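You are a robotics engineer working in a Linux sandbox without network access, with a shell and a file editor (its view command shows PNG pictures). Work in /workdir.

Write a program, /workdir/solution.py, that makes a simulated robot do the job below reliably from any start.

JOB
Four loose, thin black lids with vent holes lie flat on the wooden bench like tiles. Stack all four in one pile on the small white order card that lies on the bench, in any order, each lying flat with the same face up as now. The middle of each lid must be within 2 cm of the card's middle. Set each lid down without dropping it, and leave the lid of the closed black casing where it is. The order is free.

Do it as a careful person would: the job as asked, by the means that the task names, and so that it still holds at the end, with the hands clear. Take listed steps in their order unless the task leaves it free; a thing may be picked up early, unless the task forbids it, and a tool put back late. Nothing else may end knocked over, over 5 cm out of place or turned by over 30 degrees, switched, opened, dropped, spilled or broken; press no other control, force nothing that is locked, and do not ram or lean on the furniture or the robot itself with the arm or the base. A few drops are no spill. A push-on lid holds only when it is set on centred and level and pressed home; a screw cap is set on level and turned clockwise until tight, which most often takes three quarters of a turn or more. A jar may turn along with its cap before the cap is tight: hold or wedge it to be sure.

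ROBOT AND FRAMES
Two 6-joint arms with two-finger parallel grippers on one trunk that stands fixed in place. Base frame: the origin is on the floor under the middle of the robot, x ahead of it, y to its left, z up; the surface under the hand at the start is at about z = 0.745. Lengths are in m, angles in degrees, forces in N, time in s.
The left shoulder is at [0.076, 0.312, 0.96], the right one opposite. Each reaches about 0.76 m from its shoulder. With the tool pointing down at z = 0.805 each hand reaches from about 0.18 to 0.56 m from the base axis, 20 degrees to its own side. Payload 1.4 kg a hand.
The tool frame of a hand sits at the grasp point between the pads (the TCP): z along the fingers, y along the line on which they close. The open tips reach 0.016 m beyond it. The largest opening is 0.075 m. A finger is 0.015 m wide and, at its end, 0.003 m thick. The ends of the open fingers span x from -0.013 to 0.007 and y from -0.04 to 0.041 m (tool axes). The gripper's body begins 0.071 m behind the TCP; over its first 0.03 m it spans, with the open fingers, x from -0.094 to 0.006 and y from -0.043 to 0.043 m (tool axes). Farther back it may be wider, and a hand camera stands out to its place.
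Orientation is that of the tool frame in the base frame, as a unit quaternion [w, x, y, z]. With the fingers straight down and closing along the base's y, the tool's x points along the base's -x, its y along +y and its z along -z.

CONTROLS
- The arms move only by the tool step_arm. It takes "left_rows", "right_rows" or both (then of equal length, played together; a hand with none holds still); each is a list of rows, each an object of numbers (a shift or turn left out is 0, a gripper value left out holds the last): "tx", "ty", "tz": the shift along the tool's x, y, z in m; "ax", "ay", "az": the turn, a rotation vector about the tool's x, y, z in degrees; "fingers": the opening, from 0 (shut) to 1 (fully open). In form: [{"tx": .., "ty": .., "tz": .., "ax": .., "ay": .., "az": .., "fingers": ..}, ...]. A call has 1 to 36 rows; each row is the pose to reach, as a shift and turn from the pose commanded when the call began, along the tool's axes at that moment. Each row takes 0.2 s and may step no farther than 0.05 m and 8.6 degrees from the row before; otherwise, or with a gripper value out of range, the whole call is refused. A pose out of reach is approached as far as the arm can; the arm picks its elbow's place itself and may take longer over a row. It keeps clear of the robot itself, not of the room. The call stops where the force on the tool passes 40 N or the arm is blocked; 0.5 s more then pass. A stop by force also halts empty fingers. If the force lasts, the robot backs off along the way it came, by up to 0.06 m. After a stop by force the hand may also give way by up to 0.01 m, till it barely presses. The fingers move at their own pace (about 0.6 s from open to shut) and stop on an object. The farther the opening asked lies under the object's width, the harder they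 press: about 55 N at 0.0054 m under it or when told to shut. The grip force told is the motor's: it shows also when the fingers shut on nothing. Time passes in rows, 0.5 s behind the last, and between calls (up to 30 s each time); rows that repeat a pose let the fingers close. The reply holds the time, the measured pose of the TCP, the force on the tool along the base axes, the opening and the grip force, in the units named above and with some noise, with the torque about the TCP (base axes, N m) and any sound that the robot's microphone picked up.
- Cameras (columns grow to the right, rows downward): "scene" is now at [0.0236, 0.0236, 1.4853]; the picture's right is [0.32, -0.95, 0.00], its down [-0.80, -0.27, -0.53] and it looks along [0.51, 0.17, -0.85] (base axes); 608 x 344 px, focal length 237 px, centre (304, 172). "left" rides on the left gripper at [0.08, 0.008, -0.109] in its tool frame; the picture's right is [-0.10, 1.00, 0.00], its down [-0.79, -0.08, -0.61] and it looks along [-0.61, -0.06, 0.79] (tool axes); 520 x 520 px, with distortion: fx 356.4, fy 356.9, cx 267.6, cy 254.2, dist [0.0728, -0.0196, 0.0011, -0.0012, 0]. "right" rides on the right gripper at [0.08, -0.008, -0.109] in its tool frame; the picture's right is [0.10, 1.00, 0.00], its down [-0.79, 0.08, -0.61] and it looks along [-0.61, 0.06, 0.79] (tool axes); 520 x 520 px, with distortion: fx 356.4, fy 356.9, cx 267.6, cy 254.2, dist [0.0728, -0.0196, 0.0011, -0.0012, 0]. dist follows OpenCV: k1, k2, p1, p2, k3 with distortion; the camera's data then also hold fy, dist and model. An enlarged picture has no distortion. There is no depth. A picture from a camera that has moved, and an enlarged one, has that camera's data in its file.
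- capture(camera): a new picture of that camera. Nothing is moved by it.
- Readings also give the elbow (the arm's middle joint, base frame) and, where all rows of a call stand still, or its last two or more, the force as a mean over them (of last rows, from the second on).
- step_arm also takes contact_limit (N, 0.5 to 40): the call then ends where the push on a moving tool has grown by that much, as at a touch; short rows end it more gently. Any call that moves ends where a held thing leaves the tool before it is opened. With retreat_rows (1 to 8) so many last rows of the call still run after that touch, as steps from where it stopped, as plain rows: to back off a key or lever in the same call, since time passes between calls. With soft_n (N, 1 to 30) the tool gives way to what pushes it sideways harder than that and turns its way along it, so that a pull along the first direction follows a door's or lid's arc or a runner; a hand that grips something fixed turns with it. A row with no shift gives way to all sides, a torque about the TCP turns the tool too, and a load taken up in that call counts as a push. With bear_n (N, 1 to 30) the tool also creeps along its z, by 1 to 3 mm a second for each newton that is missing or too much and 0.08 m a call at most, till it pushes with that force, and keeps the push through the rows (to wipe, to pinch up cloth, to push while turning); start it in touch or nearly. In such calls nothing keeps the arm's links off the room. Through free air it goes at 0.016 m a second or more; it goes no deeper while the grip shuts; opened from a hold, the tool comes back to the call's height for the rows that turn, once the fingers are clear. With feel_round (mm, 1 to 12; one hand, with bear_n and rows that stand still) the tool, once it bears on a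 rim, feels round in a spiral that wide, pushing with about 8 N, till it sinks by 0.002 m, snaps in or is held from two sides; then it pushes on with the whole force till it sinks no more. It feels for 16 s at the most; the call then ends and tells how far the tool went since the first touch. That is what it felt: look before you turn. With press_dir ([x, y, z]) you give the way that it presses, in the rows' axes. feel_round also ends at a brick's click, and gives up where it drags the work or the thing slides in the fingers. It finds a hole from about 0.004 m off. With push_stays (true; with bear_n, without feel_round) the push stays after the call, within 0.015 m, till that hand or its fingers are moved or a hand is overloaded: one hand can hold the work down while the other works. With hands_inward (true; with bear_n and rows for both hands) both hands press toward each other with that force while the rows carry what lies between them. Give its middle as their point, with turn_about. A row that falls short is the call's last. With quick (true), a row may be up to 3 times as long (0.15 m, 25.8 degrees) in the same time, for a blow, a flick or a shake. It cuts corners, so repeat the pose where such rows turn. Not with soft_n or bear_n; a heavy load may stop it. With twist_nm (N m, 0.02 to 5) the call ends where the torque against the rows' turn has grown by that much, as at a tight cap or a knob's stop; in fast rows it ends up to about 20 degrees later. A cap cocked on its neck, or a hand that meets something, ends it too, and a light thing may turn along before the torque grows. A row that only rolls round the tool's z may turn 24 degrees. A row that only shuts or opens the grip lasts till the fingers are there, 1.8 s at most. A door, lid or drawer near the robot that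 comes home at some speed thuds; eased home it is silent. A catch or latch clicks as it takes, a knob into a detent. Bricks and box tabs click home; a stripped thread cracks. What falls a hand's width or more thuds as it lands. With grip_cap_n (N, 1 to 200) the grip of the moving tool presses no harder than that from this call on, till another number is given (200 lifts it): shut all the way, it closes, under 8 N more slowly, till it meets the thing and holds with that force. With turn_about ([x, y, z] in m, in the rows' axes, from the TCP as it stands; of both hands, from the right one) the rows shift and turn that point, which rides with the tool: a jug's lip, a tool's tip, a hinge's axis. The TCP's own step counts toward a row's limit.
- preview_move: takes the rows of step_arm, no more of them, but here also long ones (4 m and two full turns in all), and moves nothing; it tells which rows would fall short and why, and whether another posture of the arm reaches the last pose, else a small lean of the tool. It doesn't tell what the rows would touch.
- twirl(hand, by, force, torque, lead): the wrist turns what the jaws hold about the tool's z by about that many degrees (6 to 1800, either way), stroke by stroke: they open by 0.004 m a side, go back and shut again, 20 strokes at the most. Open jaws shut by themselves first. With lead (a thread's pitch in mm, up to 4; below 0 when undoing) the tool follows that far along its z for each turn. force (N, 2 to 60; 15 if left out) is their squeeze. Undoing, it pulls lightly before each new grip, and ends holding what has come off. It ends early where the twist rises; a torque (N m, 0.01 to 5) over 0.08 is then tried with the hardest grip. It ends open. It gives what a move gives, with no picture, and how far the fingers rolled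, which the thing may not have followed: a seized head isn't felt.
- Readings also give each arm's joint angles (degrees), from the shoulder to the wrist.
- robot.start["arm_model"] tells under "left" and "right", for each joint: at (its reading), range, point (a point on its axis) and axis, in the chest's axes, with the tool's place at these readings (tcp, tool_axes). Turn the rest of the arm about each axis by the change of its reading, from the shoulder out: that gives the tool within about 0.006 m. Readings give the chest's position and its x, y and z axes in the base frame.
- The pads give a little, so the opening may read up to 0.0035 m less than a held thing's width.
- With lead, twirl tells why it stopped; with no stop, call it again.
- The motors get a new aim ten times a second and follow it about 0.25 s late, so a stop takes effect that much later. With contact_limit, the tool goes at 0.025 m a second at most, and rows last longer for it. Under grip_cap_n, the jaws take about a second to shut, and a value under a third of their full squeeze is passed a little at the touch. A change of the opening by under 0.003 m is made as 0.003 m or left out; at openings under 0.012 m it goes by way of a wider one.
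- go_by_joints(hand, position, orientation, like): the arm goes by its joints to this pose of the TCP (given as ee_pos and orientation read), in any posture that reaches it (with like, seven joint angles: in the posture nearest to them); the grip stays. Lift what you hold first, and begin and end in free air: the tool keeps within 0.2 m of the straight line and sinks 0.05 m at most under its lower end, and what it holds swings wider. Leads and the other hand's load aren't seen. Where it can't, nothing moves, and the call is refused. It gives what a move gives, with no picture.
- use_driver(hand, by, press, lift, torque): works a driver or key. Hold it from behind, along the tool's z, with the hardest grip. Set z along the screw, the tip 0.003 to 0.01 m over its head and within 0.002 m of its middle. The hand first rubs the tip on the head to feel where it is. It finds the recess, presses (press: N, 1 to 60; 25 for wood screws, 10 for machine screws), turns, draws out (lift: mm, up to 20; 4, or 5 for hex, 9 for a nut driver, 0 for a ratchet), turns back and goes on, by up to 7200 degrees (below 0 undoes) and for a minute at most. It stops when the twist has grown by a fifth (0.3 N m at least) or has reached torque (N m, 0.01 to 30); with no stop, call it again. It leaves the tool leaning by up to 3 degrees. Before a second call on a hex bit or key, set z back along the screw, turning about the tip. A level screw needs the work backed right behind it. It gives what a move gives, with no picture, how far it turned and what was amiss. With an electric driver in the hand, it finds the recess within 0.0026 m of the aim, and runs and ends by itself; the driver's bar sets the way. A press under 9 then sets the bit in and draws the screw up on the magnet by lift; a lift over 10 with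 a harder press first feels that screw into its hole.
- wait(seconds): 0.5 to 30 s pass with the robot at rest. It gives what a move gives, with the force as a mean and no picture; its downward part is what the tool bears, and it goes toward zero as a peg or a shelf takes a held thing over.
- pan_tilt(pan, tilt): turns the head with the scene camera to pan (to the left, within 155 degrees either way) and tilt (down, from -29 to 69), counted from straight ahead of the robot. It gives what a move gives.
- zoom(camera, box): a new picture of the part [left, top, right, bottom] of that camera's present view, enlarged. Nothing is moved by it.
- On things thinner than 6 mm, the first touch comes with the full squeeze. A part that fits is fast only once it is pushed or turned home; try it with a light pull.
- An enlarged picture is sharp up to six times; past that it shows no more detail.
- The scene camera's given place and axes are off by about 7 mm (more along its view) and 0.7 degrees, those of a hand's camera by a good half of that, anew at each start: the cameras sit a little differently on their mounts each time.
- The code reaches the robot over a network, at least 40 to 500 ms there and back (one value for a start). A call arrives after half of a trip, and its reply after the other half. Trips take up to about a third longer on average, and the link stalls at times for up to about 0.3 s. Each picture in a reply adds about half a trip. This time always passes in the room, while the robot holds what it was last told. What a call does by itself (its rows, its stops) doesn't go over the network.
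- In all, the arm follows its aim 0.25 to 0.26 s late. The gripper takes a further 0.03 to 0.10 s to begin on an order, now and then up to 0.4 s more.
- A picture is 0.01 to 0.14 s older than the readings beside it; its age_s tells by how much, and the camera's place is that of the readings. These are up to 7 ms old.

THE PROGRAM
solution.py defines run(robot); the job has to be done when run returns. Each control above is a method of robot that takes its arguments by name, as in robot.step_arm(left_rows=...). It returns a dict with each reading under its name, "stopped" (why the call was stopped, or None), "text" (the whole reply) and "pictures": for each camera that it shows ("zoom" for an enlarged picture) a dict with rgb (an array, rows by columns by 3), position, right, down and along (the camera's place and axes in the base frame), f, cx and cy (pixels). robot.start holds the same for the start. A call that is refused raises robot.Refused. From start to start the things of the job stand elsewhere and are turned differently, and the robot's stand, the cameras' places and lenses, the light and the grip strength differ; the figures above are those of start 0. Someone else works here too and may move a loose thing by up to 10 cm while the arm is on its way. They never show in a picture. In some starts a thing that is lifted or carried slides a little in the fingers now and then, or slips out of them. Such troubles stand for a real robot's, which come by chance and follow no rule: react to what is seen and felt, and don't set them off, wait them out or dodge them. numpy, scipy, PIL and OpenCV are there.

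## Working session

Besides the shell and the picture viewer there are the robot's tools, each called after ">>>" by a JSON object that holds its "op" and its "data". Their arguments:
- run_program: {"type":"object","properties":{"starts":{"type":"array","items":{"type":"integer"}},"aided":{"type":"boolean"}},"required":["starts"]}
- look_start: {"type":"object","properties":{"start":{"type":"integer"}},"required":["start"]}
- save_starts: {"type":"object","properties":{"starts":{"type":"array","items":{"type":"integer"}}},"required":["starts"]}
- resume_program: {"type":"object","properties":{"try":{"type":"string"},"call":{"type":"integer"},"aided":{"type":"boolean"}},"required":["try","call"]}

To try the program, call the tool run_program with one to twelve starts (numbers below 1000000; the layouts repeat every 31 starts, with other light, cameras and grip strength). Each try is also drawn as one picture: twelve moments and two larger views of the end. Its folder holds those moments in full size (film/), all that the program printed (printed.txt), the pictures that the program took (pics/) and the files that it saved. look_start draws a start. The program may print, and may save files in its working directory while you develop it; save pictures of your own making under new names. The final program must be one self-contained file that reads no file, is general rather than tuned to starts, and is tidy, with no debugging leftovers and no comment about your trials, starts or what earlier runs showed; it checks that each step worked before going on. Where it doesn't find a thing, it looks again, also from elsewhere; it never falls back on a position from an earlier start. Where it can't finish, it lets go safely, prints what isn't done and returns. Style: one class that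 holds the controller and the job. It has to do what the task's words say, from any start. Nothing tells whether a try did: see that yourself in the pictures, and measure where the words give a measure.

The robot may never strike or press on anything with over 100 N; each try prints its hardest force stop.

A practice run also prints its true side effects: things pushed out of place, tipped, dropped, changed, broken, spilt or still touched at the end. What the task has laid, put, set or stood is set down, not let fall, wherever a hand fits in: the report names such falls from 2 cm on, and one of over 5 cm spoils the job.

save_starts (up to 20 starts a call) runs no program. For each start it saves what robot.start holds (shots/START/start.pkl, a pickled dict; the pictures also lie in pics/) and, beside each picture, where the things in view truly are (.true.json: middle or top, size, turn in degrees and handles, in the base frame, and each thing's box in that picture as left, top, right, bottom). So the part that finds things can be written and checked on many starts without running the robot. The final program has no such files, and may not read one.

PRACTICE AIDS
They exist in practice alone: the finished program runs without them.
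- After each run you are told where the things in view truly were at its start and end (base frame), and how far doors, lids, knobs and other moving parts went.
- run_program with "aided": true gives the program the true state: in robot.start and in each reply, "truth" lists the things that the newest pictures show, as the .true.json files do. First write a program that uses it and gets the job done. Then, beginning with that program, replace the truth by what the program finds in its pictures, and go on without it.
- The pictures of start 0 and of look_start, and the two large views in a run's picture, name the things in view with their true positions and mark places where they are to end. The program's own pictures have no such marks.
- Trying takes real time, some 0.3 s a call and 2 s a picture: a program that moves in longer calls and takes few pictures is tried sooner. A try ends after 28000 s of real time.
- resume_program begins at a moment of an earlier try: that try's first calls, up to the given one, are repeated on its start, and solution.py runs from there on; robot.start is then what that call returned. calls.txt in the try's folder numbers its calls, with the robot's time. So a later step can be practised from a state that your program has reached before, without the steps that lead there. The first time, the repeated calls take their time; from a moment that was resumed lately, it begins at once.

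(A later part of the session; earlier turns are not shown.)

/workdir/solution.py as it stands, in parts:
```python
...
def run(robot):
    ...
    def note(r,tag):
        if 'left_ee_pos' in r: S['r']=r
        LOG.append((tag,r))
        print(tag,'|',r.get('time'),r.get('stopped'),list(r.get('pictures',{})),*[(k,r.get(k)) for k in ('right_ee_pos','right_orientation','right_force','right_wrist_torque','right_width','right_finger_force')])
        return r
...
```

```bash
cd /workdir; ls runs/002_start0 runs/002_start0/pics; sed -e "s/('right_//g; s/', / /g; s/)//g" runs/002_start0/printed.txt | cut -c1-420 | grep -v '^left_\|^right_\|^chest' | head -60
```

```text
runs/002_start0:
calls.txt
film
film.png
log.pkl
pics
printed.txt
solution.py

runs/002_start0/pics:
000_left.json
000_left.png
000_right.json
000_right.png
000_scene.json
000_scene.png
005_zoom.json
005_zoom.png
006_zoom.json
006_zoom.png
012_right.json
012_right.png
013_zoom.json
013_zoom.png
014_zoom.json
014_zoom.png
033_zoom.json
033_zoom.png
034_zoom.json
034_zoom.png
037_zoom.json
037_zoom.png
040_zoom.json
040_zoom.png
042_zoom.json
042_zoom.png
[{'name': 'vented lid 'centre': [0.53, 0.279, 0.747], 'size': [0.068, 0.125, 0.003], 'yaw': -89.0, 'tilt': 0, 'foot_top_z': [0.745, 0.748]}, {'name': 'job card 'centre': [0.442, 0.065, 0.745], 'size': [0.127, 0.076, 0.0], 'yaw': -19.0, 'tilt': 0, 'foot_top_z': [0.745, 0.745]}, {'name': 'vented lid 'centre': [0.497, 0.189, 0.747], 'size': [0.068, 0.125, 0.003], 'yaw': -89.0, 'tilt': 0, 'foot_top_z': [0.745, 0.748]}, {
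go[0.2  0.55 1.  ] | 1.3 None [] ee_pos [0.3104, -0.1234, 0.9632] orientation [0.002, 0.001, 1.0, 0.004] force [0.8, -0.5, -0.1] wrist_torque [0.0, 0.02, -0.02] width 0.0751 finger_force 0.0
time: 1.3
left joints allow a turn about the tool's z of: [60.0, -180.0]
head pan, tilt: [18.8, 57.8]
dict_keys(['stopped 'text 'time 'left_ee_pos 'left_orientation 'left_force 'left_wrist_torque 'left_width 'left_finger_force 'left_joint angles 'left_elbow 'right_ee_pos 'right_orientation 'right_force 'right_wrist_torque 'right_width 'right_finger_force 'right_joint angles 'right_elbow "left joints allow a turn about the tool's z of", 'chest position 'chest axes 'head pan, tilt 'truth 'pictures']
go[ 0.2  -0.55  1.  ] | 5.1 None [] ee_pos [0.1989, -0.5489, 1.0005] orientation [-0.004, 0.003, 1.0, -0.003] force [-3.2, 5.1, -2.8] wrist_torque [-0.1, -0.03, -0.09] width 0.0751 finger_force 0.1
pan | 6.6 None [] ee_pos [0.1991, -0.549, 1.0005] orientation [-0.003, 0.003, 1.0, -0.003] force [-1.6, 4.3, -2.8] wrist_torque [-0.04, 0.02, -0.03] width 0.0751 finger_force 0.0
time: 6.6
head pan, tilt: [0.0, 58.0]
zoom | None None ['zoom'] ee_pos None orientation None force None wrist_torque None width None finger_force None
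2.02 times; it has an f, cx and cy of its own dict_keys(['stopped 'text '2.02 times; it has an f, cx and cy of its own 'truth 'pictures'] {'position': array([0.0273, 0.    , 1.485 ], 'right': array([ 7.e-04, -1.e+00,  0.e+00], 'down': array([-8.481e-01, -6.000e-04, -5.298e-01], 'along': array([ 5.298e-01,  4.000e-04, -8.481e-01], 'f': 478.7, 'cx': 304.0, 'cy': 172.0, 'age_s': 0.097, 'rgb': (344, 608, 3}
zoom | None None ['zoom'] ee_pos None orientation None force None wrist_torque None width None finger_force None
{'position': array([0.0273, 0.    , 1.485 ], 'right': array([ 7.e-04, -1.e+00,  0.e+00], 'down': array([-8.481e-01, -6.000e-04, -5.298e-01], 'along': array([ 5.298e-01,  4.000e-04, -8.481e-01], 'f': 813.8, 'cx': 145.8, 'cy': 75.7, 'age_s': 0.087, 'rgb': (344, 608, 3}
go[ 0.389 -0.243  0.897] | 10.8 None [] ee_pos [0.385, -0.2423, 0.9013] orientation [-0.001, -0.005, 1.0, 0.006] force [-5.5, -1.1, -1.5] wrist_torque [0.05, 0.03, 0.06] width 0.0751 finger_force 0.0
go[ 0.389 -0.243  0.847] | 11.9 None [] ee_pos [0.3955, -0.2427, 0.8508] orientation [0.009, -0.002, 1.0, 0.002] force [0.4, -0.7, 1.5] wrist_torque [-0.01, 0.03, 0.0] width 0.0751 finger_force 0.1
go[ 0.389 -0.243  0.807] | 13.1 None [] ee_pos [0.3885, -0.2427, 0.8067] orientation [-0.002, 0.001, 1.0, -0.001] force [-0.8, -0.2, 2.0] wrist_torque [0.01, 0.04, 0.11] width 0.0751 finger_force 0.1
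go[ 0.389 -0.243  0.787] | 14.2 None [] ee_pos [0.389, -0.2431, 0.7852] orientation [-0.001, 0.001, 1.0, -0.003] force [4.7, -0.6, 0.0] wrist_torque [0.06, 0.04, 0.08] width 0.0751 finger_force 0.0
cap | None None ['right'] ee_pos None orientation None force None wrist_torque None width None finger_force None
taken
zoomr | None None ['zoom'] ee_pos None orientation None force None wrist_torque None width None finger_force None
{'position': array([ 0.3088, -0.2521,  0.8937], 'right': array([-0.0962,  0.9953, -0.0032], 'down': array([0.7891, 0.0783, 0.6092], 'along': array([ 0.6066,  0.0561, -0.793 ], 'f': 669.1, 'cx': 255.2, 'cy': 322.4, 'age_s': 0.115, 'rgb': (520, 520, 3}
zoom | None None ['zoom'] ee_pos None orientation None force None wrist_torque None width None finger_force None
down | 16.8 None [] ee_pos [0.3891, -0.2435, 0.7839] orientation [0.001, 0.001, 1.0, -0.002] force [0.3, -0.5, 1.4] wrist_torque [0.04, 0.01, -0.01] width 0.0751 finger_force 0.0
down | 18.1 None [] ee_pos [0.3881, -0.2438, 0.7807] orientation [0.0, 0.002, 1.0, -0.002] force [0.2, -0.2, 1.8] wrist_torque [0.01, 0.08, 0.0] width 0.0751 finger_force 0.1
down | 19.5 None [] ee_pos [0.3891, -0.2432, 0.7777] orientation [0.001, 0.002, 1.0, -0.002] force [-0.5, -1.4, 1.2] wrist_torque [0.05, 0.06, 0.05] width 0.0751 finger_force 0.1
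down | 20.8 None [] ee_pos [0.3891, -0.2434, 0.7743] orientation [0.002, 0.001, 1.0, -0.002] force [0.5, 0.0, 2.2] wrist_torque [0.02, 0.09, 0.05] width 0.0751 finger_force 0.1
down | 22.2 None [] ee_pos [0.3891, -0.2436, 0.7717] orientation [0.001, 0.002, 1.0, -0.002] force [0.4, 0.3, 2.3] wrist_torque [0.01, 0.05, 0.05] width 0.0751 finger_force 0.1
down | 23.6 None [] ee_pos [0.3899, -0.2437, 0.7682] orientation [0.002, 0.002, 1.0, -0.002] force [1.2, -0.8, 1.4] wrist_torque [-0.01, 0.01, 0.03] width 0.0751 finger_force 0.1
down | 24.9 None [] ee_pos [0.3886, -0.2436, 0.7649] orientation [0.001, 0.002, 1.0, -0.002] force [-1.1, -1.1, 1.9] wrist_torque [0.03, 0.06, 0.02] width 0.0751 finger_force 0.1
down | 26.4 None [] ee_pos [0.3886, -0.2437, 0.7614] orientation [0.001, 0.002, 1.0, -0.002] force [-1.6, -0.1, 1.8] wrist_torque [0.07, 0.02, 0.0] width 0.0751 finger_force 0.0
down | 27.8 None [] ee_pos [0.3889, -0.2437, 0.7603] orientation [0.002, 0.002, 1.0, -0.002] force [0.5, 0.2, 4.1] wrist_torque [-0.06, -0.01, 0.02] width 0.0751 finger_force 0.0
down | 29.1 None [] ee_pos [0.389, -0.2433, 0.7601] orientation [0.002, 0.002, 1.0, -0.002] force [-1.5, -0.5, 4.3] wrist_torque [-0.06, -0.05, 0.03] width 0.0751 finger_force 0.1
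down | 30.5 None [] ee_pos [0.389, -0.2436, 0.7599] orientation [0.002, 0.002, 1.0, -0.002] force [-1.9, -0.3, 5.8] wrist_torque [-0.15, 0.01, 0.05] width 0.0748 finger_force 0.1
down | 31.9 None [] ee_pos [0.389, -0.2437, 0.7597] orientation [0.002, 0.002, 1.0, -0.003] force [-2.7, 0.5, 7.0] wrist_torque [-0.2, -0.08, 0.06] width 0.0748 finger_force 0.1
down | 33.3 None [] ee_pos [0.3891, -0.2439, 0.7595] orientation [0.002, 0.002, 1.0, -0.004] force [-4.0, 0.1, 10.3] wrist_torque [-0.26, -0.06, 0.06] width 0.0748 finger_force 0.0
down | 34.6 None [] ee_pos [0.3891, -0.2441, 0.7592] orientation [0.002, 0.003, 1.0, -0.004] force [-3.8, 0.2, 10.8] wrist_torque [-0.25, -0.04, 0.05] width 0.0748 finger_force 0.1
zoomr | None None ['zoom'] ee_pos None orientation None force None wrist_torque None width None finger_force None
zoom | None None ['zoom'] ee_pos None orientation None force None wrist_torque None width None finger_force None
up | 36.5 None [] ee_pos [0.382, -0.2446, 0.7959] orientation [-0.011, 0.002, 1.0, -0.007] force [0.4, -0.3, -2.2] wrist_torque [0.01, -0.01, 0.04] width 0.0751 finger_force 0.0
fing | 37.7 None [] ee_pos [0.3824, -0.2446, 0.796] orientation [-0.011, 0.003, 1.0, -0.005] force [0.9, 0.5, -1.9] wrist_torque [0.01, -0.03, 0.02] width 0.038 finger_force 0.2
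zoomr | None None ['zoom'] ee_pos None orientation None force None wrist_torque None width None finger_force None
fing | 39.6 None [] ee_pos [0.3823, -0.2443, 0.796] orientation [-0.011, 0.002, 1.0, -0.006] force [1.0, 0.3, -2.4] wrist_torque [0.0, 0.02, -0.02] width 0.0 finger_force 42.1
zoomr | None None ['zoom'] ee_pos None orientation None force None wrist_torque None width None finger_force None
fing | 41.4 None [] ee_pos [0.3822, -0.2441, 0.7966] orientation [-0.011, 0.002, 1.0, -0.005] force [-2.1, -0.4, -1.2] wrist_torque [0.0, -0.05, 0.03] width 0.0751 finger_force 0.0
zoomr | None None ['zoom'] ee_pos None orientation None force None wrist_torque None width None finger_force None
```

View /workdir/runs/002_start0/film.png

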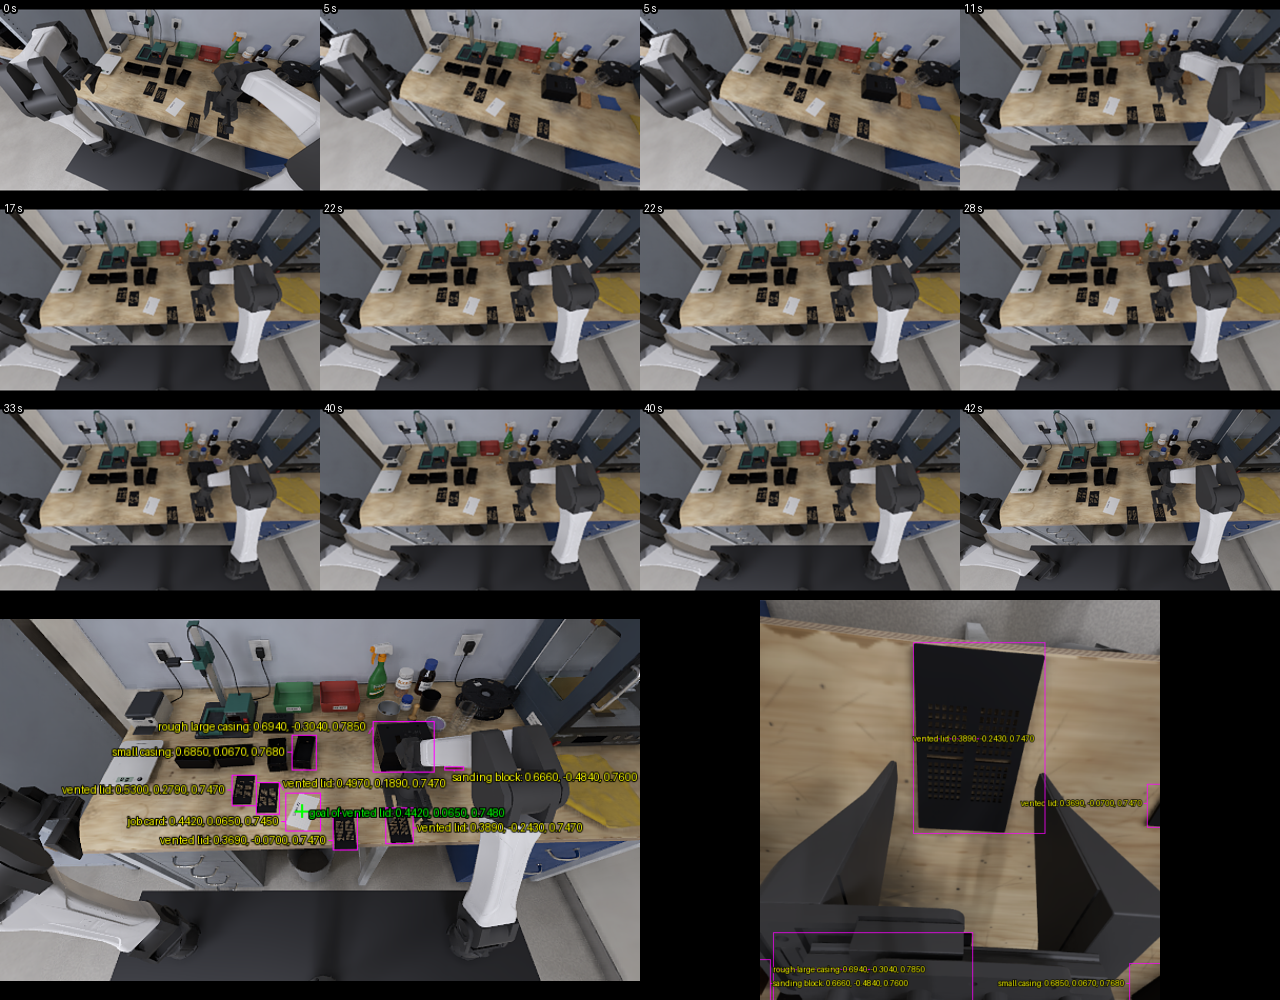

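```bash
cd /workdir; cat > mont.py <<'E'
import sys
from PIL import Image
out=sys.argv[1];n=int(sys.argv[2]);sc=float(sys.argv[3]);ims=[Image.open(f).convert('RGB') for f in sys.argv[4:]]
ims=[i.resize((int(i.width*sc),int(i.height*sc)),Image.LANCZOS) for i in ims]
w=max(i.width for i in ims);h=max(i.height for i in ims)
W=Image.new('RGB',(w*n,h*((len(ims)+n-1)//n)))
for k,i in enumerate(ims): W.paste(i,(w*(k%n),h*(k//n)))
W.save(out)
E
P=runs/002_start0/pics; python3 mont.py pics/a.png 3 1 $P/005_zoom.png $P/006_zoom.png $P/034_zoom.png $P/012_right.png $P/013_zoom.png $P/033_zoom.png $P/037_zoom.png $P/040_zoom.png $P/042_zoom.png; cat runs/002_start0/calls.txt | head -20
```

```text
1 1.3 s step_arm
2 5.1 s step_arm
3 6.6 s pan_tilt
4 6.9 s zoom
5 7.3 s zoom
6 10.8 s step_arm
7 11.9 s step_arm
8 13.1 s step_arm
9 14.2 s step_arm
10 14.4 s capture
11 14.9 s zoom
12 15.3 s zoom
13 16.8 s step_arm
14 18.1 s step_arm
15 19.5 s step_arm
16 20.8 s step_arm
17 22.2 s step_arm
18 23.6 s step_arm
19 24.9 s step_arm
20 26.4 s step_arm
```

View /workdir/pics/a.png

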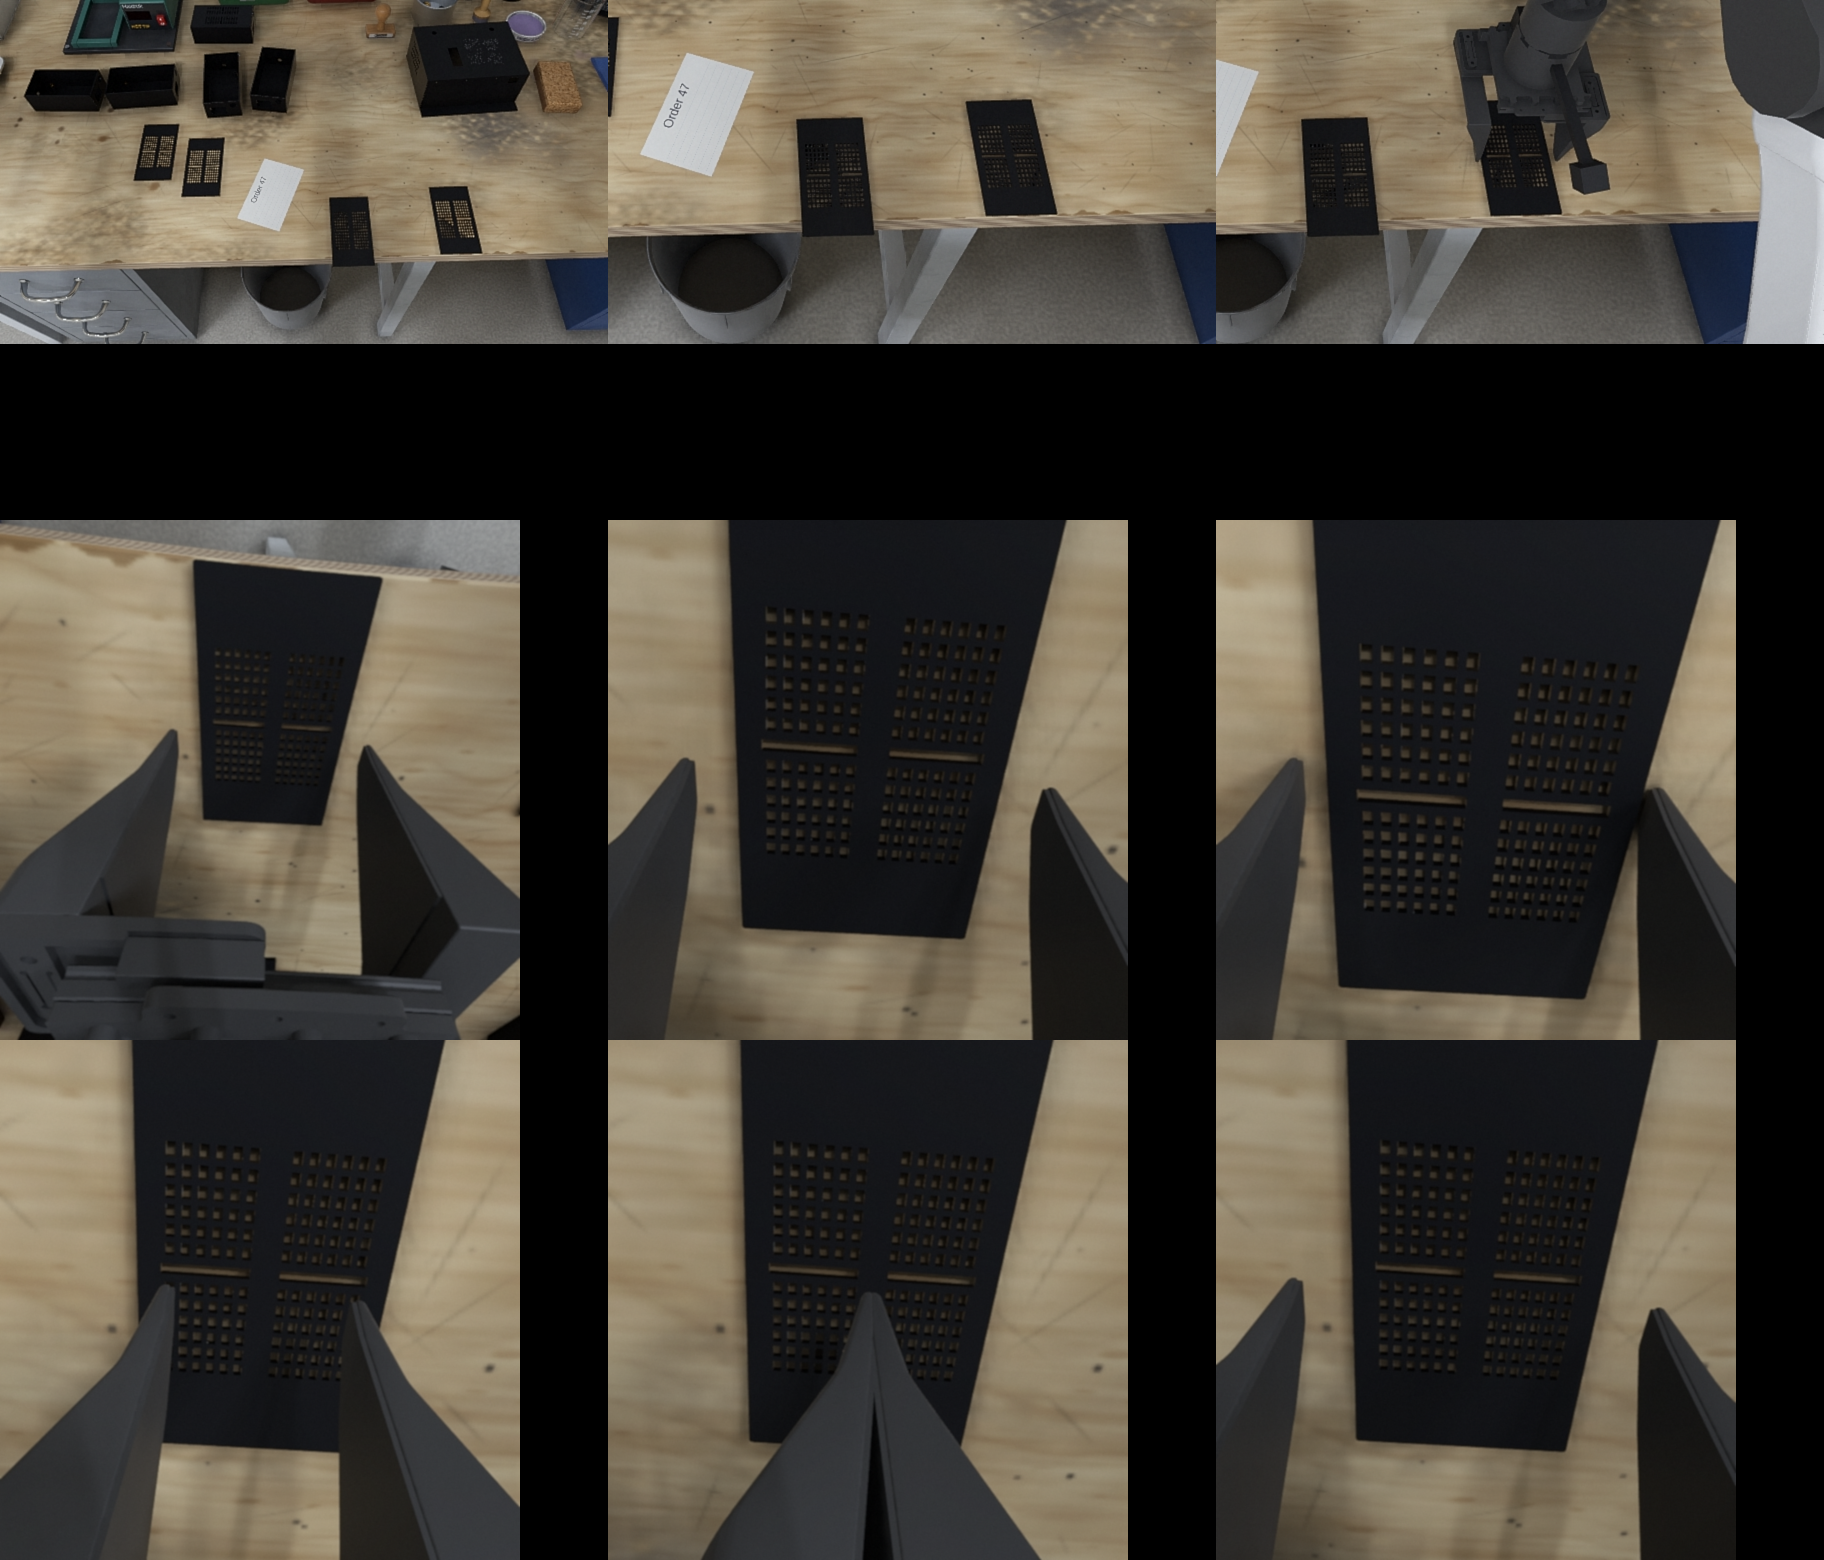

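```bash
cd /workdir; cat > solution.py <<'E'
import numpy as np, pickle
from scipy.spatial.transform import Rotation as Ro
DOWN=np.diag([-1.,1,-1])
LOG=[]
def run(robot):
    S={'r':robot.start}
    def note(r,tag):
        if 'left_ee_pos' in r: S['r']=r
        LOG.append((tag,r,S['r'] if S['r'] is not robot.start else None,{h:(C[h][0].copy(),C[h][1].copy()) for h in C}))
        return r
    def pose(h):
        r=S['r'];q=r[h+'_orientation']
        return np.array(r[h+'_ee_pos']),Ro.from_quat(q[1:]+q[:1]).as_matrix()
    C={h:pose(h) for h in ('left','right')}
    def go(h,p,R=DOWN,tag='go',step=0.03):
        p0,R0=C[h]
        d=R0.T@(np.array(p)-p0);a=Ro.from_matrix(R0.T@R).as_rotvec(degrees=True)
        n=int(max(1,np.ceil(np.linalg.norm(d)/step),np.ceil(np.linalg.norm(a)/6)))
        rows=[dict(zip(('tx','ty','tz','ax','ay','az'),map(float,np.r_[d,a]*(i+1)/n))) for i in range(n)]
        C[h]=(np.array(p,float),R)
        r=note(robot.step_arm(**{h+'_rows':rows+rows[-1:]}),tag+h)
        m=pose(h)
        print(h,np.round(p,3),r['stopped'],np.round((m[0]-p)*1e3,1),np.round(Ro.from_matrix(m[1]@R.T).as_rotvec(degrees=True),1),r[h+'_force'])
    T=robot.start['truth']
    go('left',[0.2,0.55,1.0])
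    go('right',[0.2,-0.55,1.0])
    note(robot.pan_tilt(pan=0,tilt=58),'pan')
    note(robot.zoom(camera='scene',box=[124,70,484,274]),'wide')
    note(robot.zoom(camera='scene',box=[134,115,334,228]),'zl')
    note(robot.zoom(camera='scene',box=[274,115,474,228]),'zr')
    lids=sorted([t for t in T if t['name']=='vented lid'],key=lambda t:t['centre'][1])
    for h,lid,t in (('right',lids[1],8),('left',lids[2],22)):
        c=np.array(lid['centre']);R=Ro.from_euler('z',lid['yaw']+90,degrees=True).as_matrix()@Ro.from_euler('y',-t,degrees=True).as_matrix()@DOWN
        go(h,c+[0,0,.12],R)
        go(h,c+[0,0,.08],R)
        note(robot.capture(camera=h),'hi'+h)
        go(h,c+[0,0,.035],R)
        note(robot.capture(camera=h),'lo'+h)
        note(robot.zoom(camera=h,box=[130,80,410,360]),'tips'+h)
        go(h,c+[0,0,.12],R)
        go(h,[0.2,0.55 if h=='left' else -.55,1.0])
    if abs(robot.start['head pan, tilt'][0]-18.8)<.05:
        p=np.array([0.38,-0.05,1.15]);y=p-[0.0273,0,1.485];y/=np.linalg.norm(y)
        z=np.array([0.5,.8,.4]);z-=y*(z@y);z/=np.linalg.norm(z)
        for s in (1,-1):
            q=Ro.from_matrix(np.c_[np.cross(s*y,z),s*y,z]).as_quat()
            try:
                note(robot.go_by_joints(hand='right',position=p.tolist(),orientation=[q[3],*q[:3]]),'gbj')
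            except robot.Refused as e: print(e);continue
            note(robot.pan_tilt(pan=-8,tilt=43),'pan')
            note(robot.zoom(camera='scene',box=[254,144,354,200]),'side')
            note(robot.zoom(camera='scene',box=[204,115,404,228]),'side')
            break
    pickle.dump(LOG,open('log.pkl','wb'))
E
```

```text
(no output)
```

>>> {"op": "run_program", "data": {"starts": [0], "aided": true}}

```text
start 0: the program ran to its end; ended at 38 s after 24 calls; force stops 0; side effects: none; picture: runs/003_start0/film.png
truly, at the start (base frame, m): vented lid middle [0.53, 0.279, 0.747], turned -89.0 degrees; job card middle [0.442, 0.065, 0.745], turned -19.0 degrees; vented lid middle [0.497, 0.189, 0.747], turned -89.0 degrees; vented lid middle [0.369, -0.07, 0.747], turned -89.0 degrees; vented lid middle [0.389, -0.243, 0.747], turned -89.0 degrees
truly, at the end (base frame, m): vented lid middle [0.53, 0.279, 0.747], turned -89.0 degrees; job card middle [0.442, 0.065, 0.745], turned -19.0 degrees; vented lid middle [0.497, 0.189, 0.747], turned -89.0 degrees; vented lid middle [0.369, -0.07, 0.747], turned -89.0 degrees; vented lid middle [0.389, -0.243, 0.747], turned -89.0 degrees
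truly, parts that move: parts scale tare button slides from 0 (shut) to 2 (open) mm: -0 at the start, -0 to -0 on the way, -0 at the end; press power switch turns from -12 (shut) to 12 (open) degrees: -12 at the start, -12 to -12 on the way, -12 at the end; top tool cabinet drawer slides from 0 (shut) to 335 (open) mm: 0 at the start, 0 to 0 on the way, 0 at the end
left [0.2  0.55 1.  ] None [-1.  -1.9  0.3] [0.  0.3 0.2] [-1.8, -4.8, -3.0]
right [ 0.2  -0.55  1.  ] None [-1.   1.5  0. ] [-0.3  0.3 -0.3] [-2.4, 3.3, -1.5]
right [ 0.369 -0.07   0.867] None [-0.8 -0.6  2.4] [ 0.4 -0.   0.1] [-4.9, -3.8, -1.2]
right [ 0.369 -0.07   0.827] None [1.8 1.5 6. ] [ 0.7 -0.3 -0. ] [0.5, -0.5, 1.3]
right [ 0.369 -0.07   0.782] None [2.1 2.  5.8] [ 0.6 -0.3 -0.2] [-0.7, -1.1, 2.9]
right [ 0.369 -0.07   0.867] None [-1.1 -0.9 -6.5] [-0.2  0.9 -0.1] [0.3, 0.1, -2.5]
right [ 0.2  -0.55  1.  ] None [ 0.3  1.5 -0.1] [-0.1 -0.3 -0.2] [-2.0, 3.8, -2.8]
left [0.497 0.189 0.867] None [-0.8  1.   3.1] [-0.2 -0.1  0. ] [-7.0, 3.5, 0.2]
left [0.497 0.189 0.827] None [3.  0.  7.2] [-0.4 -0.6 -0. ] [0.6, 1.3, 1.7]
left [0.497 0.189 0.782] None [ 2.9 -0.1  7.1] [-0.3 -0.7  0.1] [0.3, -1.4, 1.2]
left [0.497 0.189 0.867] None [-2.2  1.6 -7.2] [0.  0.8 0.1] [0.2, 1.5, -2.0]
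left [0.2  0.55 1.  ] None [ 0.7 -2.3 -0.5] [ 0.  -0.6  0.3] [-0.3, -2.1, -1.2]
it found no way there; nothing moved
it found no way there; nothing moved
```

```bash
cd /workdir; python3 - <<'E'
s=open('solution.py').read()
a=s.index("        p=np.array([0.38,-0.05,1.15])");b=s.index("    pickle.dump")
s=s[:a]+'''        go('right',[0.40,-0.06,0.90])
        R=Ro.from_euler('z',-86,degrees=True).as_matrix()@Ro.from_euler('y',-50,degrees=True).as_matrix()@DOWN
        go('left',[0.40,0.2,0.95],R)
        go('left',[0.40,0.09,0.885],R)
        note(robot.capture(camera='left'),'side')
        note(robot.zoom(camera='left',box=[190,170,350,330]),'side')
        robot.step_arm(right_rows=[{'fingers':0}])
        note(robot.zoom(camera='left',box=[190,170,350,330]),'side')
'''+s[b:]
open('solution.py','w').write(s)
E
```

```text
(no output)
```

>>> {"op": "run_program", "data": {"starts": [0], "aided": true}}

```text
start 0: the program ran to its end; ended at 50 s after 29 calls; force stops 0; side effects: none; picture: runs/004_start0/film.png
truly, at the start (base frame, m): vented lid middle [0.53, 0.279, 0.747], turned -89.0 degrees; job card middle [0.442, 0.065, 0.745], turned -19.0 degrees; vented lid middle [0.497, 0.189, 0.747], turned -89.0 degrees; vented lid middle [0.369, -0.07, 0.747], turned -89.0 degrees; vented lid middle [0.389, -0.243, 0.747], turned -89.0 degrees
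truly, at the end (base frame, m): vented lid middle [0.53, 0.279, 0.747], turned -89.0 degrees; job card middle [0.442, 0.065, 0.745], turned -19.0 degrees; vented lid middle [0.497, 0.189, 0.747], turned -89.0 degrees; vented lid middle [0.369, -0.07, 0.747], turned -89.0 degrees; vented lid middle [0.389, -0.243, 0.747], turned -89.0 degrees; small casing middle [0.673, 0.167, 0.768], turned -85.0 degrees; small casing middle [0.685, 0.067, 0.768], turned -98.0 degrees; prepared casing middle [0.669, 0.322, 0.768], turned 4.0 degrees; rough large casing middle [0.694, -0.304, 0.785], turned 94.0 degrees
truly, parts that move: parts scale tare button slides from 0 (shut) to 2 (open) mm: -0 at the start, -0 to -0 on the way, -0 at the end; press power switch turns from -12 (shut) to 12 (open) degrees: -12 at the start, -12 to -12 on the way, -12 at the end; top tool cabinet drawer slides from 0 (shut) to 335 (open) mm: 0 at the start, 0 to 0 on the way, 0 at the end
left [0.2  0.55 1.  ] None [-1.5 -2.4  0.7] [0.1 0.7 0.2] [-1.3, -3.7, -2.4]
right [ 0.2  -0.55  1.  ] None [-1.3  1.   0.2] [-0.5  0.2 -0.2] [-2.3, 3.6, -1.7]
right [ 0.369 -0.07   0.867] None [-0.5 -0.4  3. ] [ 0.8 -0.1  0.4] [-4.2, -3.3, -1.0]
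right [ 0.369 -0.07   0.827] None [1.7 0.8 6.4] [ 0.6 -0.3  0.2] [0.4, -0.8, 1.2]
right [ 0.369 -0.07   0.782] None [2.6 2.  6.3] [ 0.6 -0.3  0.2] [-0.5, -1.2, 2.9]
right [ 0.369 -0.07   0.867] None [-0.8 -1.  -5.8] [-0.2  0.9  0.1] [0.5, -0.1, -2.4]
right [ 0.2  -0.55  1.  ] None [0.2 1.9 0.2] [-0.3 -0.5 -0.1] [-1.8, 2.8, -2.4]
left [0.497 0.189 0.867] None [-1.8  1.3  3.4] [-0.   0.1 -0.2] [-2.3, 1.2, 0.5]
left [0.497 0.189 0.827] None [3.  0.1 7.3] [-0.3 -0.6 -0. ] [0.4, 0.6, 2.4]
left [0.497 0.189 0.782] None [ 2.8 -1.   6.7] [-0.4 -0.6 -0.1] [0.6, 0.4, 1.6]
left [0.497 0.189 0.867] None [-3.   1.2 -7.1] [ 0.   1.  -0.1] [-0.2, -0.3, -2.5]
left [0.2  0.55 1.  ] None [-0.1 -3.1 -1.3] [ 0.  -0.2  0.3] [-1.9, -3.2, -1.4]
right [ 0.4  -0.06  0.9 ] None [0.1 1.6 3.5] [ 0.6 -0.5  0.2] [-6.4, -3.9, -1.0]
left [0.4  0.2  0.95] None [-3.   2.7  0.5] [0.5 0.4 0.8] [-3.2, -0.3, -1.0]
left [0.4   0.09  0.885] None [2.  0.  5.2] [-0.5 -0.7  0.1] [-0.3, 0.8, 2.0]
```

```bash
cd /workdir; P=runs/004_start0/pics; ls $P/*.png | tail -9;  python3 mont.py pics/a.png 3 1 $(ls $P/*.png | tail -6)
```

```text
runs/004_start0/pics/011_right.png
runs/004_start0/pics/013_right.png
runs/004_start0/pics/014_zoom.png
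runs/004_start0/pics/021_left.png
runs/004_start0/pics/023_left.png
runs/004_start0/pics/024_zoom.png
runs/004_start0/pics/033_left.png
runs/004_start0/pics/034_zoom.png
runs/004_start0/pics/036_zoom.png
```

View /workdir/pics/a.png

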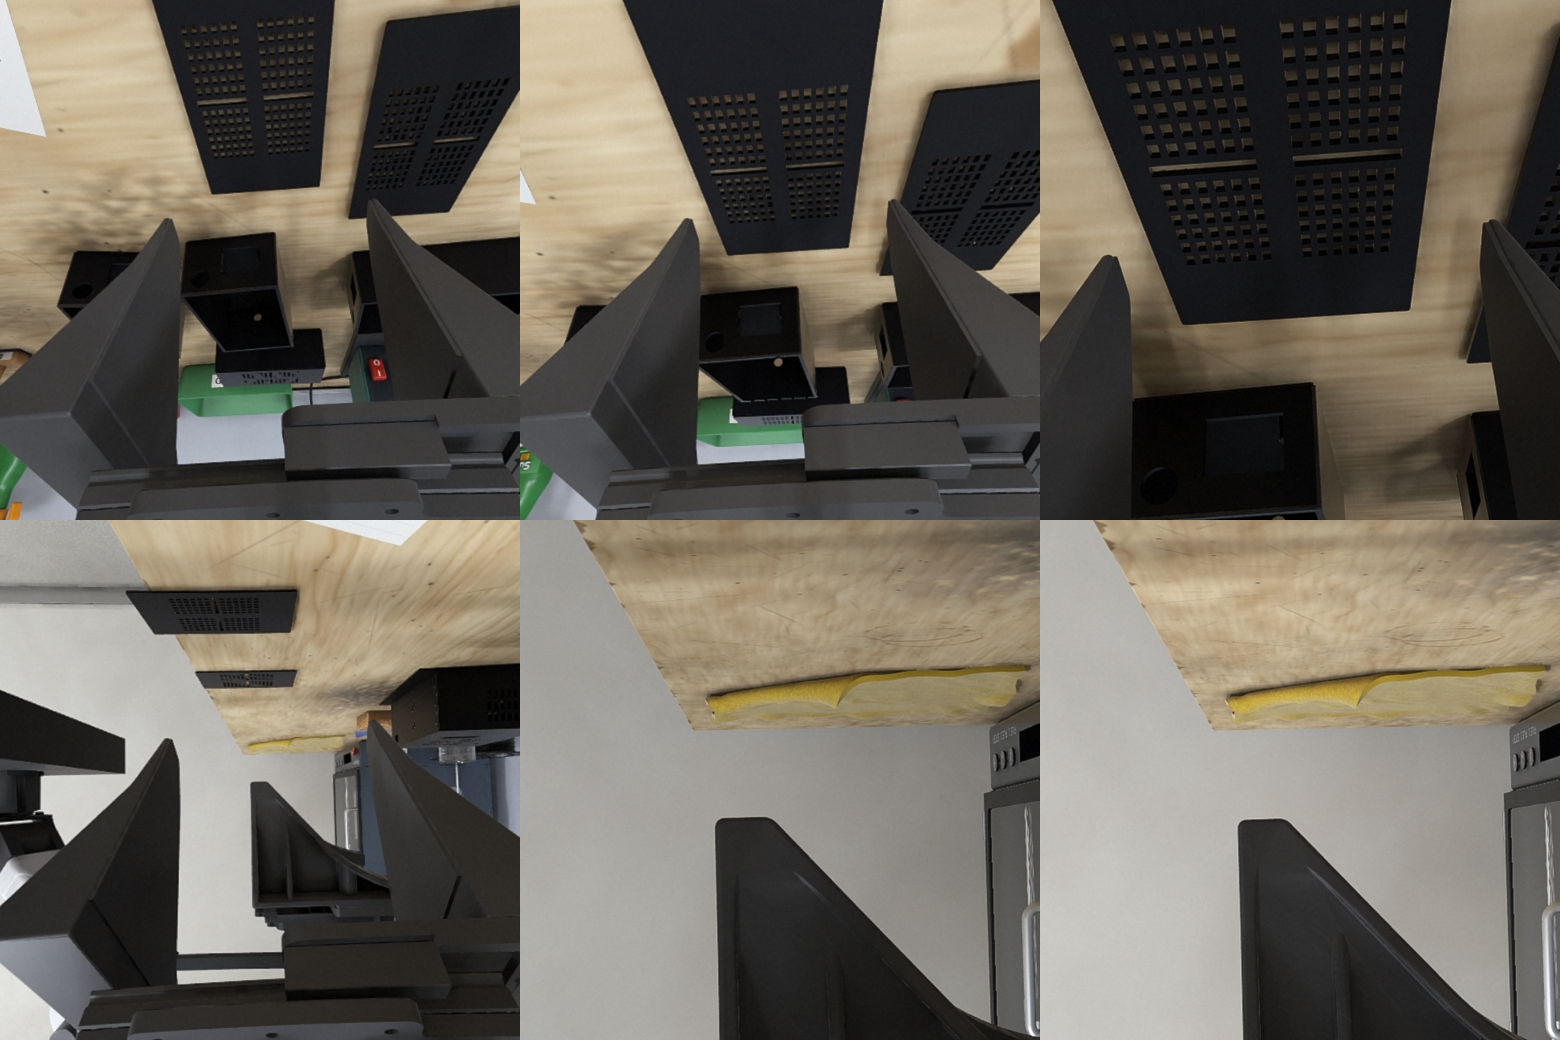

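>>> {"op": "run_program", "data": {"starts": [8,15,16,17], "aided": true}}

```text
start 8: the program ran to its end; ended at 36 s after 22 calls; force stops 0; side effects: none; picture: runs/005_start8/film.png
truly, at the start (base frame, m): vented lid middle [0.413, 0.224, 0.747], turned -91.0 degrees; job card middle [0.467, -0.006, 0.745], turned -102.0 degrees; vented lid middle [0.389, 0.155, 0.747], turned -91.0 degrees; vented lid middle [0.388, -0.195, 0.747], turned -91.0 degrees; vented lid middle [0.376, -0.414, 0.747], turned -91.0 degrees; parts scale tare button middle [0.609, 0.615, 0.764], slid to -0.0 (shut 0.0, open 0.002); prepared casing middle [0.696, 0.428, 0.768], turned -3.0 degrees; first brass insert of the left prepared casing middle [0.72, 0.467, 0.76], slid to 0.0 (shut 0.0, open 0.005); parts scale middle [0.696, 0.669, 0.754], turned -91.0 degrees
truly, at the end (base frame, m): vented lid middle [0.413, 0.224, 0.747], turned -91.0 degrees; job card middle [0.467, -0.006, 0.745], turned -102.0 degrees; vented lid middle [0.389, 0.155, 0.747], turned -91.0 degrees; vented lid middle [0.388, -0.195, 0.747], turned -91.0 degrees; vented lid middle [0.376, -0.414, 0.747], turned -91.0 degrees
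truly, parts that move: parts scale tare button slides from 0 (shut) to 2 (open) mm: -0 at the start, -0 to -0 on the way, -0 at the end; first brass insert of the left prepared casing slides from 0 (shut) to 5 (open) mm: 0 at the start, 0 to 0 on the way, 0 at the end; top tool cabinet drawer slides from 0 (shut) to 335 (open) mm: 0 at the start, 0 to 0 on the way, 0 at the end
left [0.2  0.55 1.  ] None [-1.6  0.5 -3.7] [-0.5  0.8  0.3] [1.7, 0.2, -0.9]
right [ 0.2  -0.55  1.  ] None [-0.6  1.1 -0.2] [-0.3  0.3 -0.2] [-1.6, 3.1, -1.9]
right [ 0.388 -0.195  0.867] None [-2.7  0.7  0.3] [0.4 0.4 0.3] [-1.9, -0.6, -0.1]
right [ 0.388 -0.195  0.827] None [3.1 1.4 4. ] [ 0.6 -0.3  0.1] [0.2, 1.1, 1.6]
right [ 0.388 -0.195  0.782] None [3.8 2.1 5.4] [ 0.6 -0.5  0.2] [0.5, 0.7, 2.0]
right [ 0.388 -0.195  0.867] None [-2.5  0.1 -4.6] [0.3 1.  0.2] [0.1, 0.6, -2.2]
right [ 0.2  -0.55  1.  ] None [ 0.7  2.  -0.4] [ 0.1 -0.2  0. ] [-1.2, 3.8, -3.4]
left [0.389 0.155 0.867] None [-4.3  0.3  1.7] [-0.2  0.6 -0.2] [-2.9, 3.0, 0.6]
left [0.389 0.155 0.827] None [ 1.1 -1.7  3.4] [-0.6 -0.3 -0.2] [0.2, 1.3, 1.7]
left [0.389 0.155 0.782] None [ 0.9 -1.3  4.8] [-0.5 -0.3 -0. ] [0.8, -0.5, 2.1]
left [0.389 0.155 0.867] None [-2.2  1.5 -5.8] [-0.   0.8 -0.1] [1.1, -1.6, -1.4]
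left [0.2  0.55 1.  ] None [ 2.2 -2.5  0.4] [ 0.  -0.5  0. ] [-2.4, -4.7, -4.2]

start 15: the program ran to its end; ended at 33 s after 22 calls; force stops 0; side effects: none; picture: runs/005_start15/film.png
truly, at the start (base frame, m): vented lid middle [0.549, 0.26, 0.747], turned -96.0 degrees; job card middle [0.45, -0.05, 0.745], turned 126.0 degrees; vented lid middle [0.507, 0.065, 0.747], turned -96.0 degrees; vented lid middle [0.46, -0.197, 0.747], turned -96.0 degrees; vented lid middle [0.331, -0.447, 0.747], turned -96.0 degrees; rough large casing middle [0.642, -0.397, 0.785], turned 87.0 degrees
truly, at the end (base frame, m): vented lid middle [0.549, 0.26, 0.747], turned -96.0 degrees; job card middle [0.45, -0.05, 0.745], turned 126.0 degrees; vented lid middle [0.507, 0.065, 0.747], turned -96.0 degrees; vented lid middle [0.46, -0.197, 0.747], turned -96.0 degrees; vented lid middle [0.331, -0.447, 0.747], turned -96.0 degrees
left [0.2  0.55 1.  ] None [-1.3 -1.1  0.1] [0.5 0.3 0.2] [-2.2, -3.3, -1.6]
right [ 0.2  -0.55  1.  ] None [-0.6  0.1  0.6] [-0.5  0.3  0. ] [-2.2, 3.7, -3.0]
right [ 0.46  -0.197  0.867] None [-2.7 -0.1  2.4] [ 0.5 -0.1  0.4] [-8.2, -2.3, -0.4]
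right [ 0.46  -0.197  0.827] None [1.4 0.6 6.6] [ 0.6 -0.5  0.3] [-0.4, -1.1, 1.8]
right [ 0.46  -0.197  0.782] None [2.  0.8 6.3] [ 0.6 -0.5  0.3] [-0.2, 0.0, 1.6]
right [ 0.46  -0.197  0.867] None [-1.9 -0.4 -6.4] [0.3 1.  0.3] [0.1, 0.6, -1.7]
right [ 0.2  -0.55  1.  ] None [-0.2  0.9 -0.9] [ 0.  -0.2 -0.3] [-1.8, 3.5, -2.5]
left [0.507 0.065 0.867] None [-0.4  1.2  2.9] [-0.7 -0.6 -0.3] [-7.1, 4.7, -1.4]
left [0.507 0.065 0.827] None [ 0.6 -0.2  6.8] [-0.7 -0.5 -0.3] [-1.0, 0.8, 1.4]
left [0.507 0.065 0.782] None [ 1.3 -0.2  6.8] [-0.6 -0.6 -0.2] [0.5, -0.2, 1.2]
left [0.507 0.065 0.867] None [-1.8  1.3 -8.6] [-0.   0.6 -0.2] [4.5, -3.1, -2.0]
left [0.2  0.55 1.  ] None [ 0.9 -1.7 -0.3] [ 0.1 -0.6  0. ] [-3.2, -5.2, -4.3]

start 16: the program ran to its end; ended at 34 s after 22 calls; force stops 0; side effects: none; picture: runs/005_start16/film.png
truly, at the start (base frame, m): vented lid middle [0.58, 0.319, 0.747], turned -85.0 degrees; job card middle [0.516, 0.08, 0.745], turned 5.0 degrees; vented lid middle [0.483, 0.166, 0.747], turned -85.0 degrees; vented lid middle [0.476, -0.141, 0.747], turned -85.0 degrees; vented lid middle [0.481, -0.277, 0.747], turned -85.0 degrees; prepared casing middle [0.681, 0.532, 0.768], turned 3.0 degrees; rough large casing middle [0.767, -0.239, 0.785], turned 98.0 degrees; top tool cabinet drawer middle [0.488, 0.57, 0.525], slid to 0.0 (shut 0.0, open 0.335); parts scale middle [0.655, 0.77, 0.754], turned -85.0 degrees
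truly, at the end (base frame, m): vented lid middle [0.58, 0.319, 0.747], turned -85.0 degrees; job card middle [0.516, 0.08, 0.745], turned 5.0 degrees; vented lid middle [0.483, 0.166, 0.747], turned -85.0 degrees; vented lid middle [0.476, -0.141, 0.747], turned -85.0 degrees; vented lid middle [0.481, -0.277, 0.747], turned -85.0 degrees
truly, parts that move: top tool cabinet drawer slides from 0 (shut) to 335 (open) mm: 0 at the start, 0 to 0 on the way, 0 at the end
left [0.2  0.55 1.  ] None [ 0.9  1.9 -2.3] [0.1 0.3 0.3] [0.8, 1.1, -1.0]
right [ 0.2  -0.55  1.  ] None [-1.1  0.7  1.3] [-0.6  0.5 -0.2] [-0.5, 0.5, 0.5]
right [ 0.476 -0.141  0.867] None [-0.9 -0.9  3.4] [ 0.1 -0.3  0.1] [-6.0, -2.3, -0.3]
right [ 0.476 -0.141  0.827] None [1.9 0.4 5.8] [ 0.4 -0.7  0.2] [1.1, 1.1, 2.0]
right [ 0.476 -0.141  0.782] None [1.6 0.4 7.1] [ 0.4 -0.7  0.1] [-0.7, -1.2, 1.3]
right [ 0.476 -0.141  0.867] None [-1.8 -1.1 -6.9] [-0.2  0.8  0. ] [0.9, -1.5, -2.0]
right [ 0.2  -0.55  1.  ] None [-1.2  1.9  1. ] [-0.2 -0.5 -0.2] [0.1, 3.1, -0.3]
left [0.483 0.166 0.867] None [-2.9  1.8  2. ] [-0.4  0.3 -0.5] [-4.4, 1.6, -0.3]
left [0.483 0.166 0.827] None [2.9 0.  6.6] [-0.4 -0.7 -0.4] [-0.7, -0.4, 1.2]
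left [0.483 0.166 0.782] None [2.8 0.1 6.4] [-0.4 -0.6 -0.4] [-0.2, 0.7, 2.0]
left [0.483 0.166 0.867] None [-1.5  1.4 -6.2] [-0.   0.7 -0.3] [-1.7, 1.8, -2.0]
left [0.2  0.55 1.  ] None [ 1.2 -1.4 -0.3] [-0.1 -0.5  0.1] [-1.4, -3.2, -1.0]

start 17: the program ran to its end; ended at 31 s after 22 calls; force stops 0; side effects: none; picture: runs/005_start17/film.png
truly, at the start (base frame, m): vented lid middle [0.492, 0.291, 0.747], turned -91.0 degrees; job card middle [0.367, 0.07, 0.745], turned 147.0 degrees; vented lid middle [0.368, 0.18, 0.747], turned -91.0 degrees; vented lid middle [0.457, -0.139, 0.747], turned -91.0 degrees; vented lid middle [0.353, -0.287, 0.747], turned -91.0 degrees; small casing middle [0.669, 0.06, 0.768], turned -100.0 degrees; rough large casing middle [0.665, -0.311, 0.785], turned 92.0 degrees
truly, at the end (base frame, m): vented lid middle [0.492, 0.291, 0.747], turned -91.0 degrees; job card middle [0.367, 0.07, 0.745], turned 147.0 degrees; vented lid middle [0.368, 0.18, 0.747], turned -91.0 degrees; vented lid middle [0.457, -0.139, 0.747], turned -91.0 degrees; vented lid middle [0.353, -0.287, 0.747], turned -91.0 degrees
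truly, parts that move: top tool cabinet drawer slides from 0 (shut) to 335 (open) mm: 0 at the start, 0 to 0 on the way, 0 at the end
left [0.2  0.55 1.  ] None [-0.4 -2.8 -0.3] [0.5 0.  0.2] [-1.6, -3.5, -1.7]
right [ 0.2  -0.55  1.  ] None [-0.7  0.2 -2.2] [-0.2  0.  -0.1] [-1.8, 4.0, -1.4]
right [ 0.457 -0.139  0.867] None [ 0.6 -1.7  4.4] [ 0.3 -0.3  0.4] [-4.8, -2.1, -0.5]
right [ 0.457 -0.139  0.827] None [ 2.7 -0.2  6.5] [ 0.6 -0.7  0.2] [1.0, -0.8, 1.4]
right [ 0.457 -0.139  0.782] None [2.6 0.2 5.6] [ 0.6 -0.7  0.1] [1.2, -0.6, 1.4]
right [ 0.457 -0.139  0.867] None [-2.9 -2.4 -5.9] [-0.   0.8  0.1] [-0.9, -0.5, -1.7]
right [ 0.2  -0.55  1.  ] None [0.5 0.6 0. ] [-0.2 -0.5  0. ] [-0.7, 0.9, -0.1]
left [0.368 0.18  0.867] None [-5.1  1.4 -0.3] [-0.2  0.3 -0.2] [-3.1, 1.9, 0.1]
left [0.368 0.18  0.827] None [ 0.3 -1.8  4.1] [-0.5 -0.4 -0.1] [-0.7, 0.5, 1.2]
left [0.368 0.18  0.782] None [ 1.1 -1.6  4.8] [-0.5 -0.6 -0. ] [0.0, 0.2, 1.8]
left [0.368 0.18  0.867] None [-4.5  1.1 -6.5] [ 0.1  0.9 -0. ] [0.1, 0.6, -2.0]
left [0.2  0.55 1.  ] None [-2.5 -3.6 -1.3] [ 0.2 -0.3  0.1] [-1.7, -4.0, -3.0]
```

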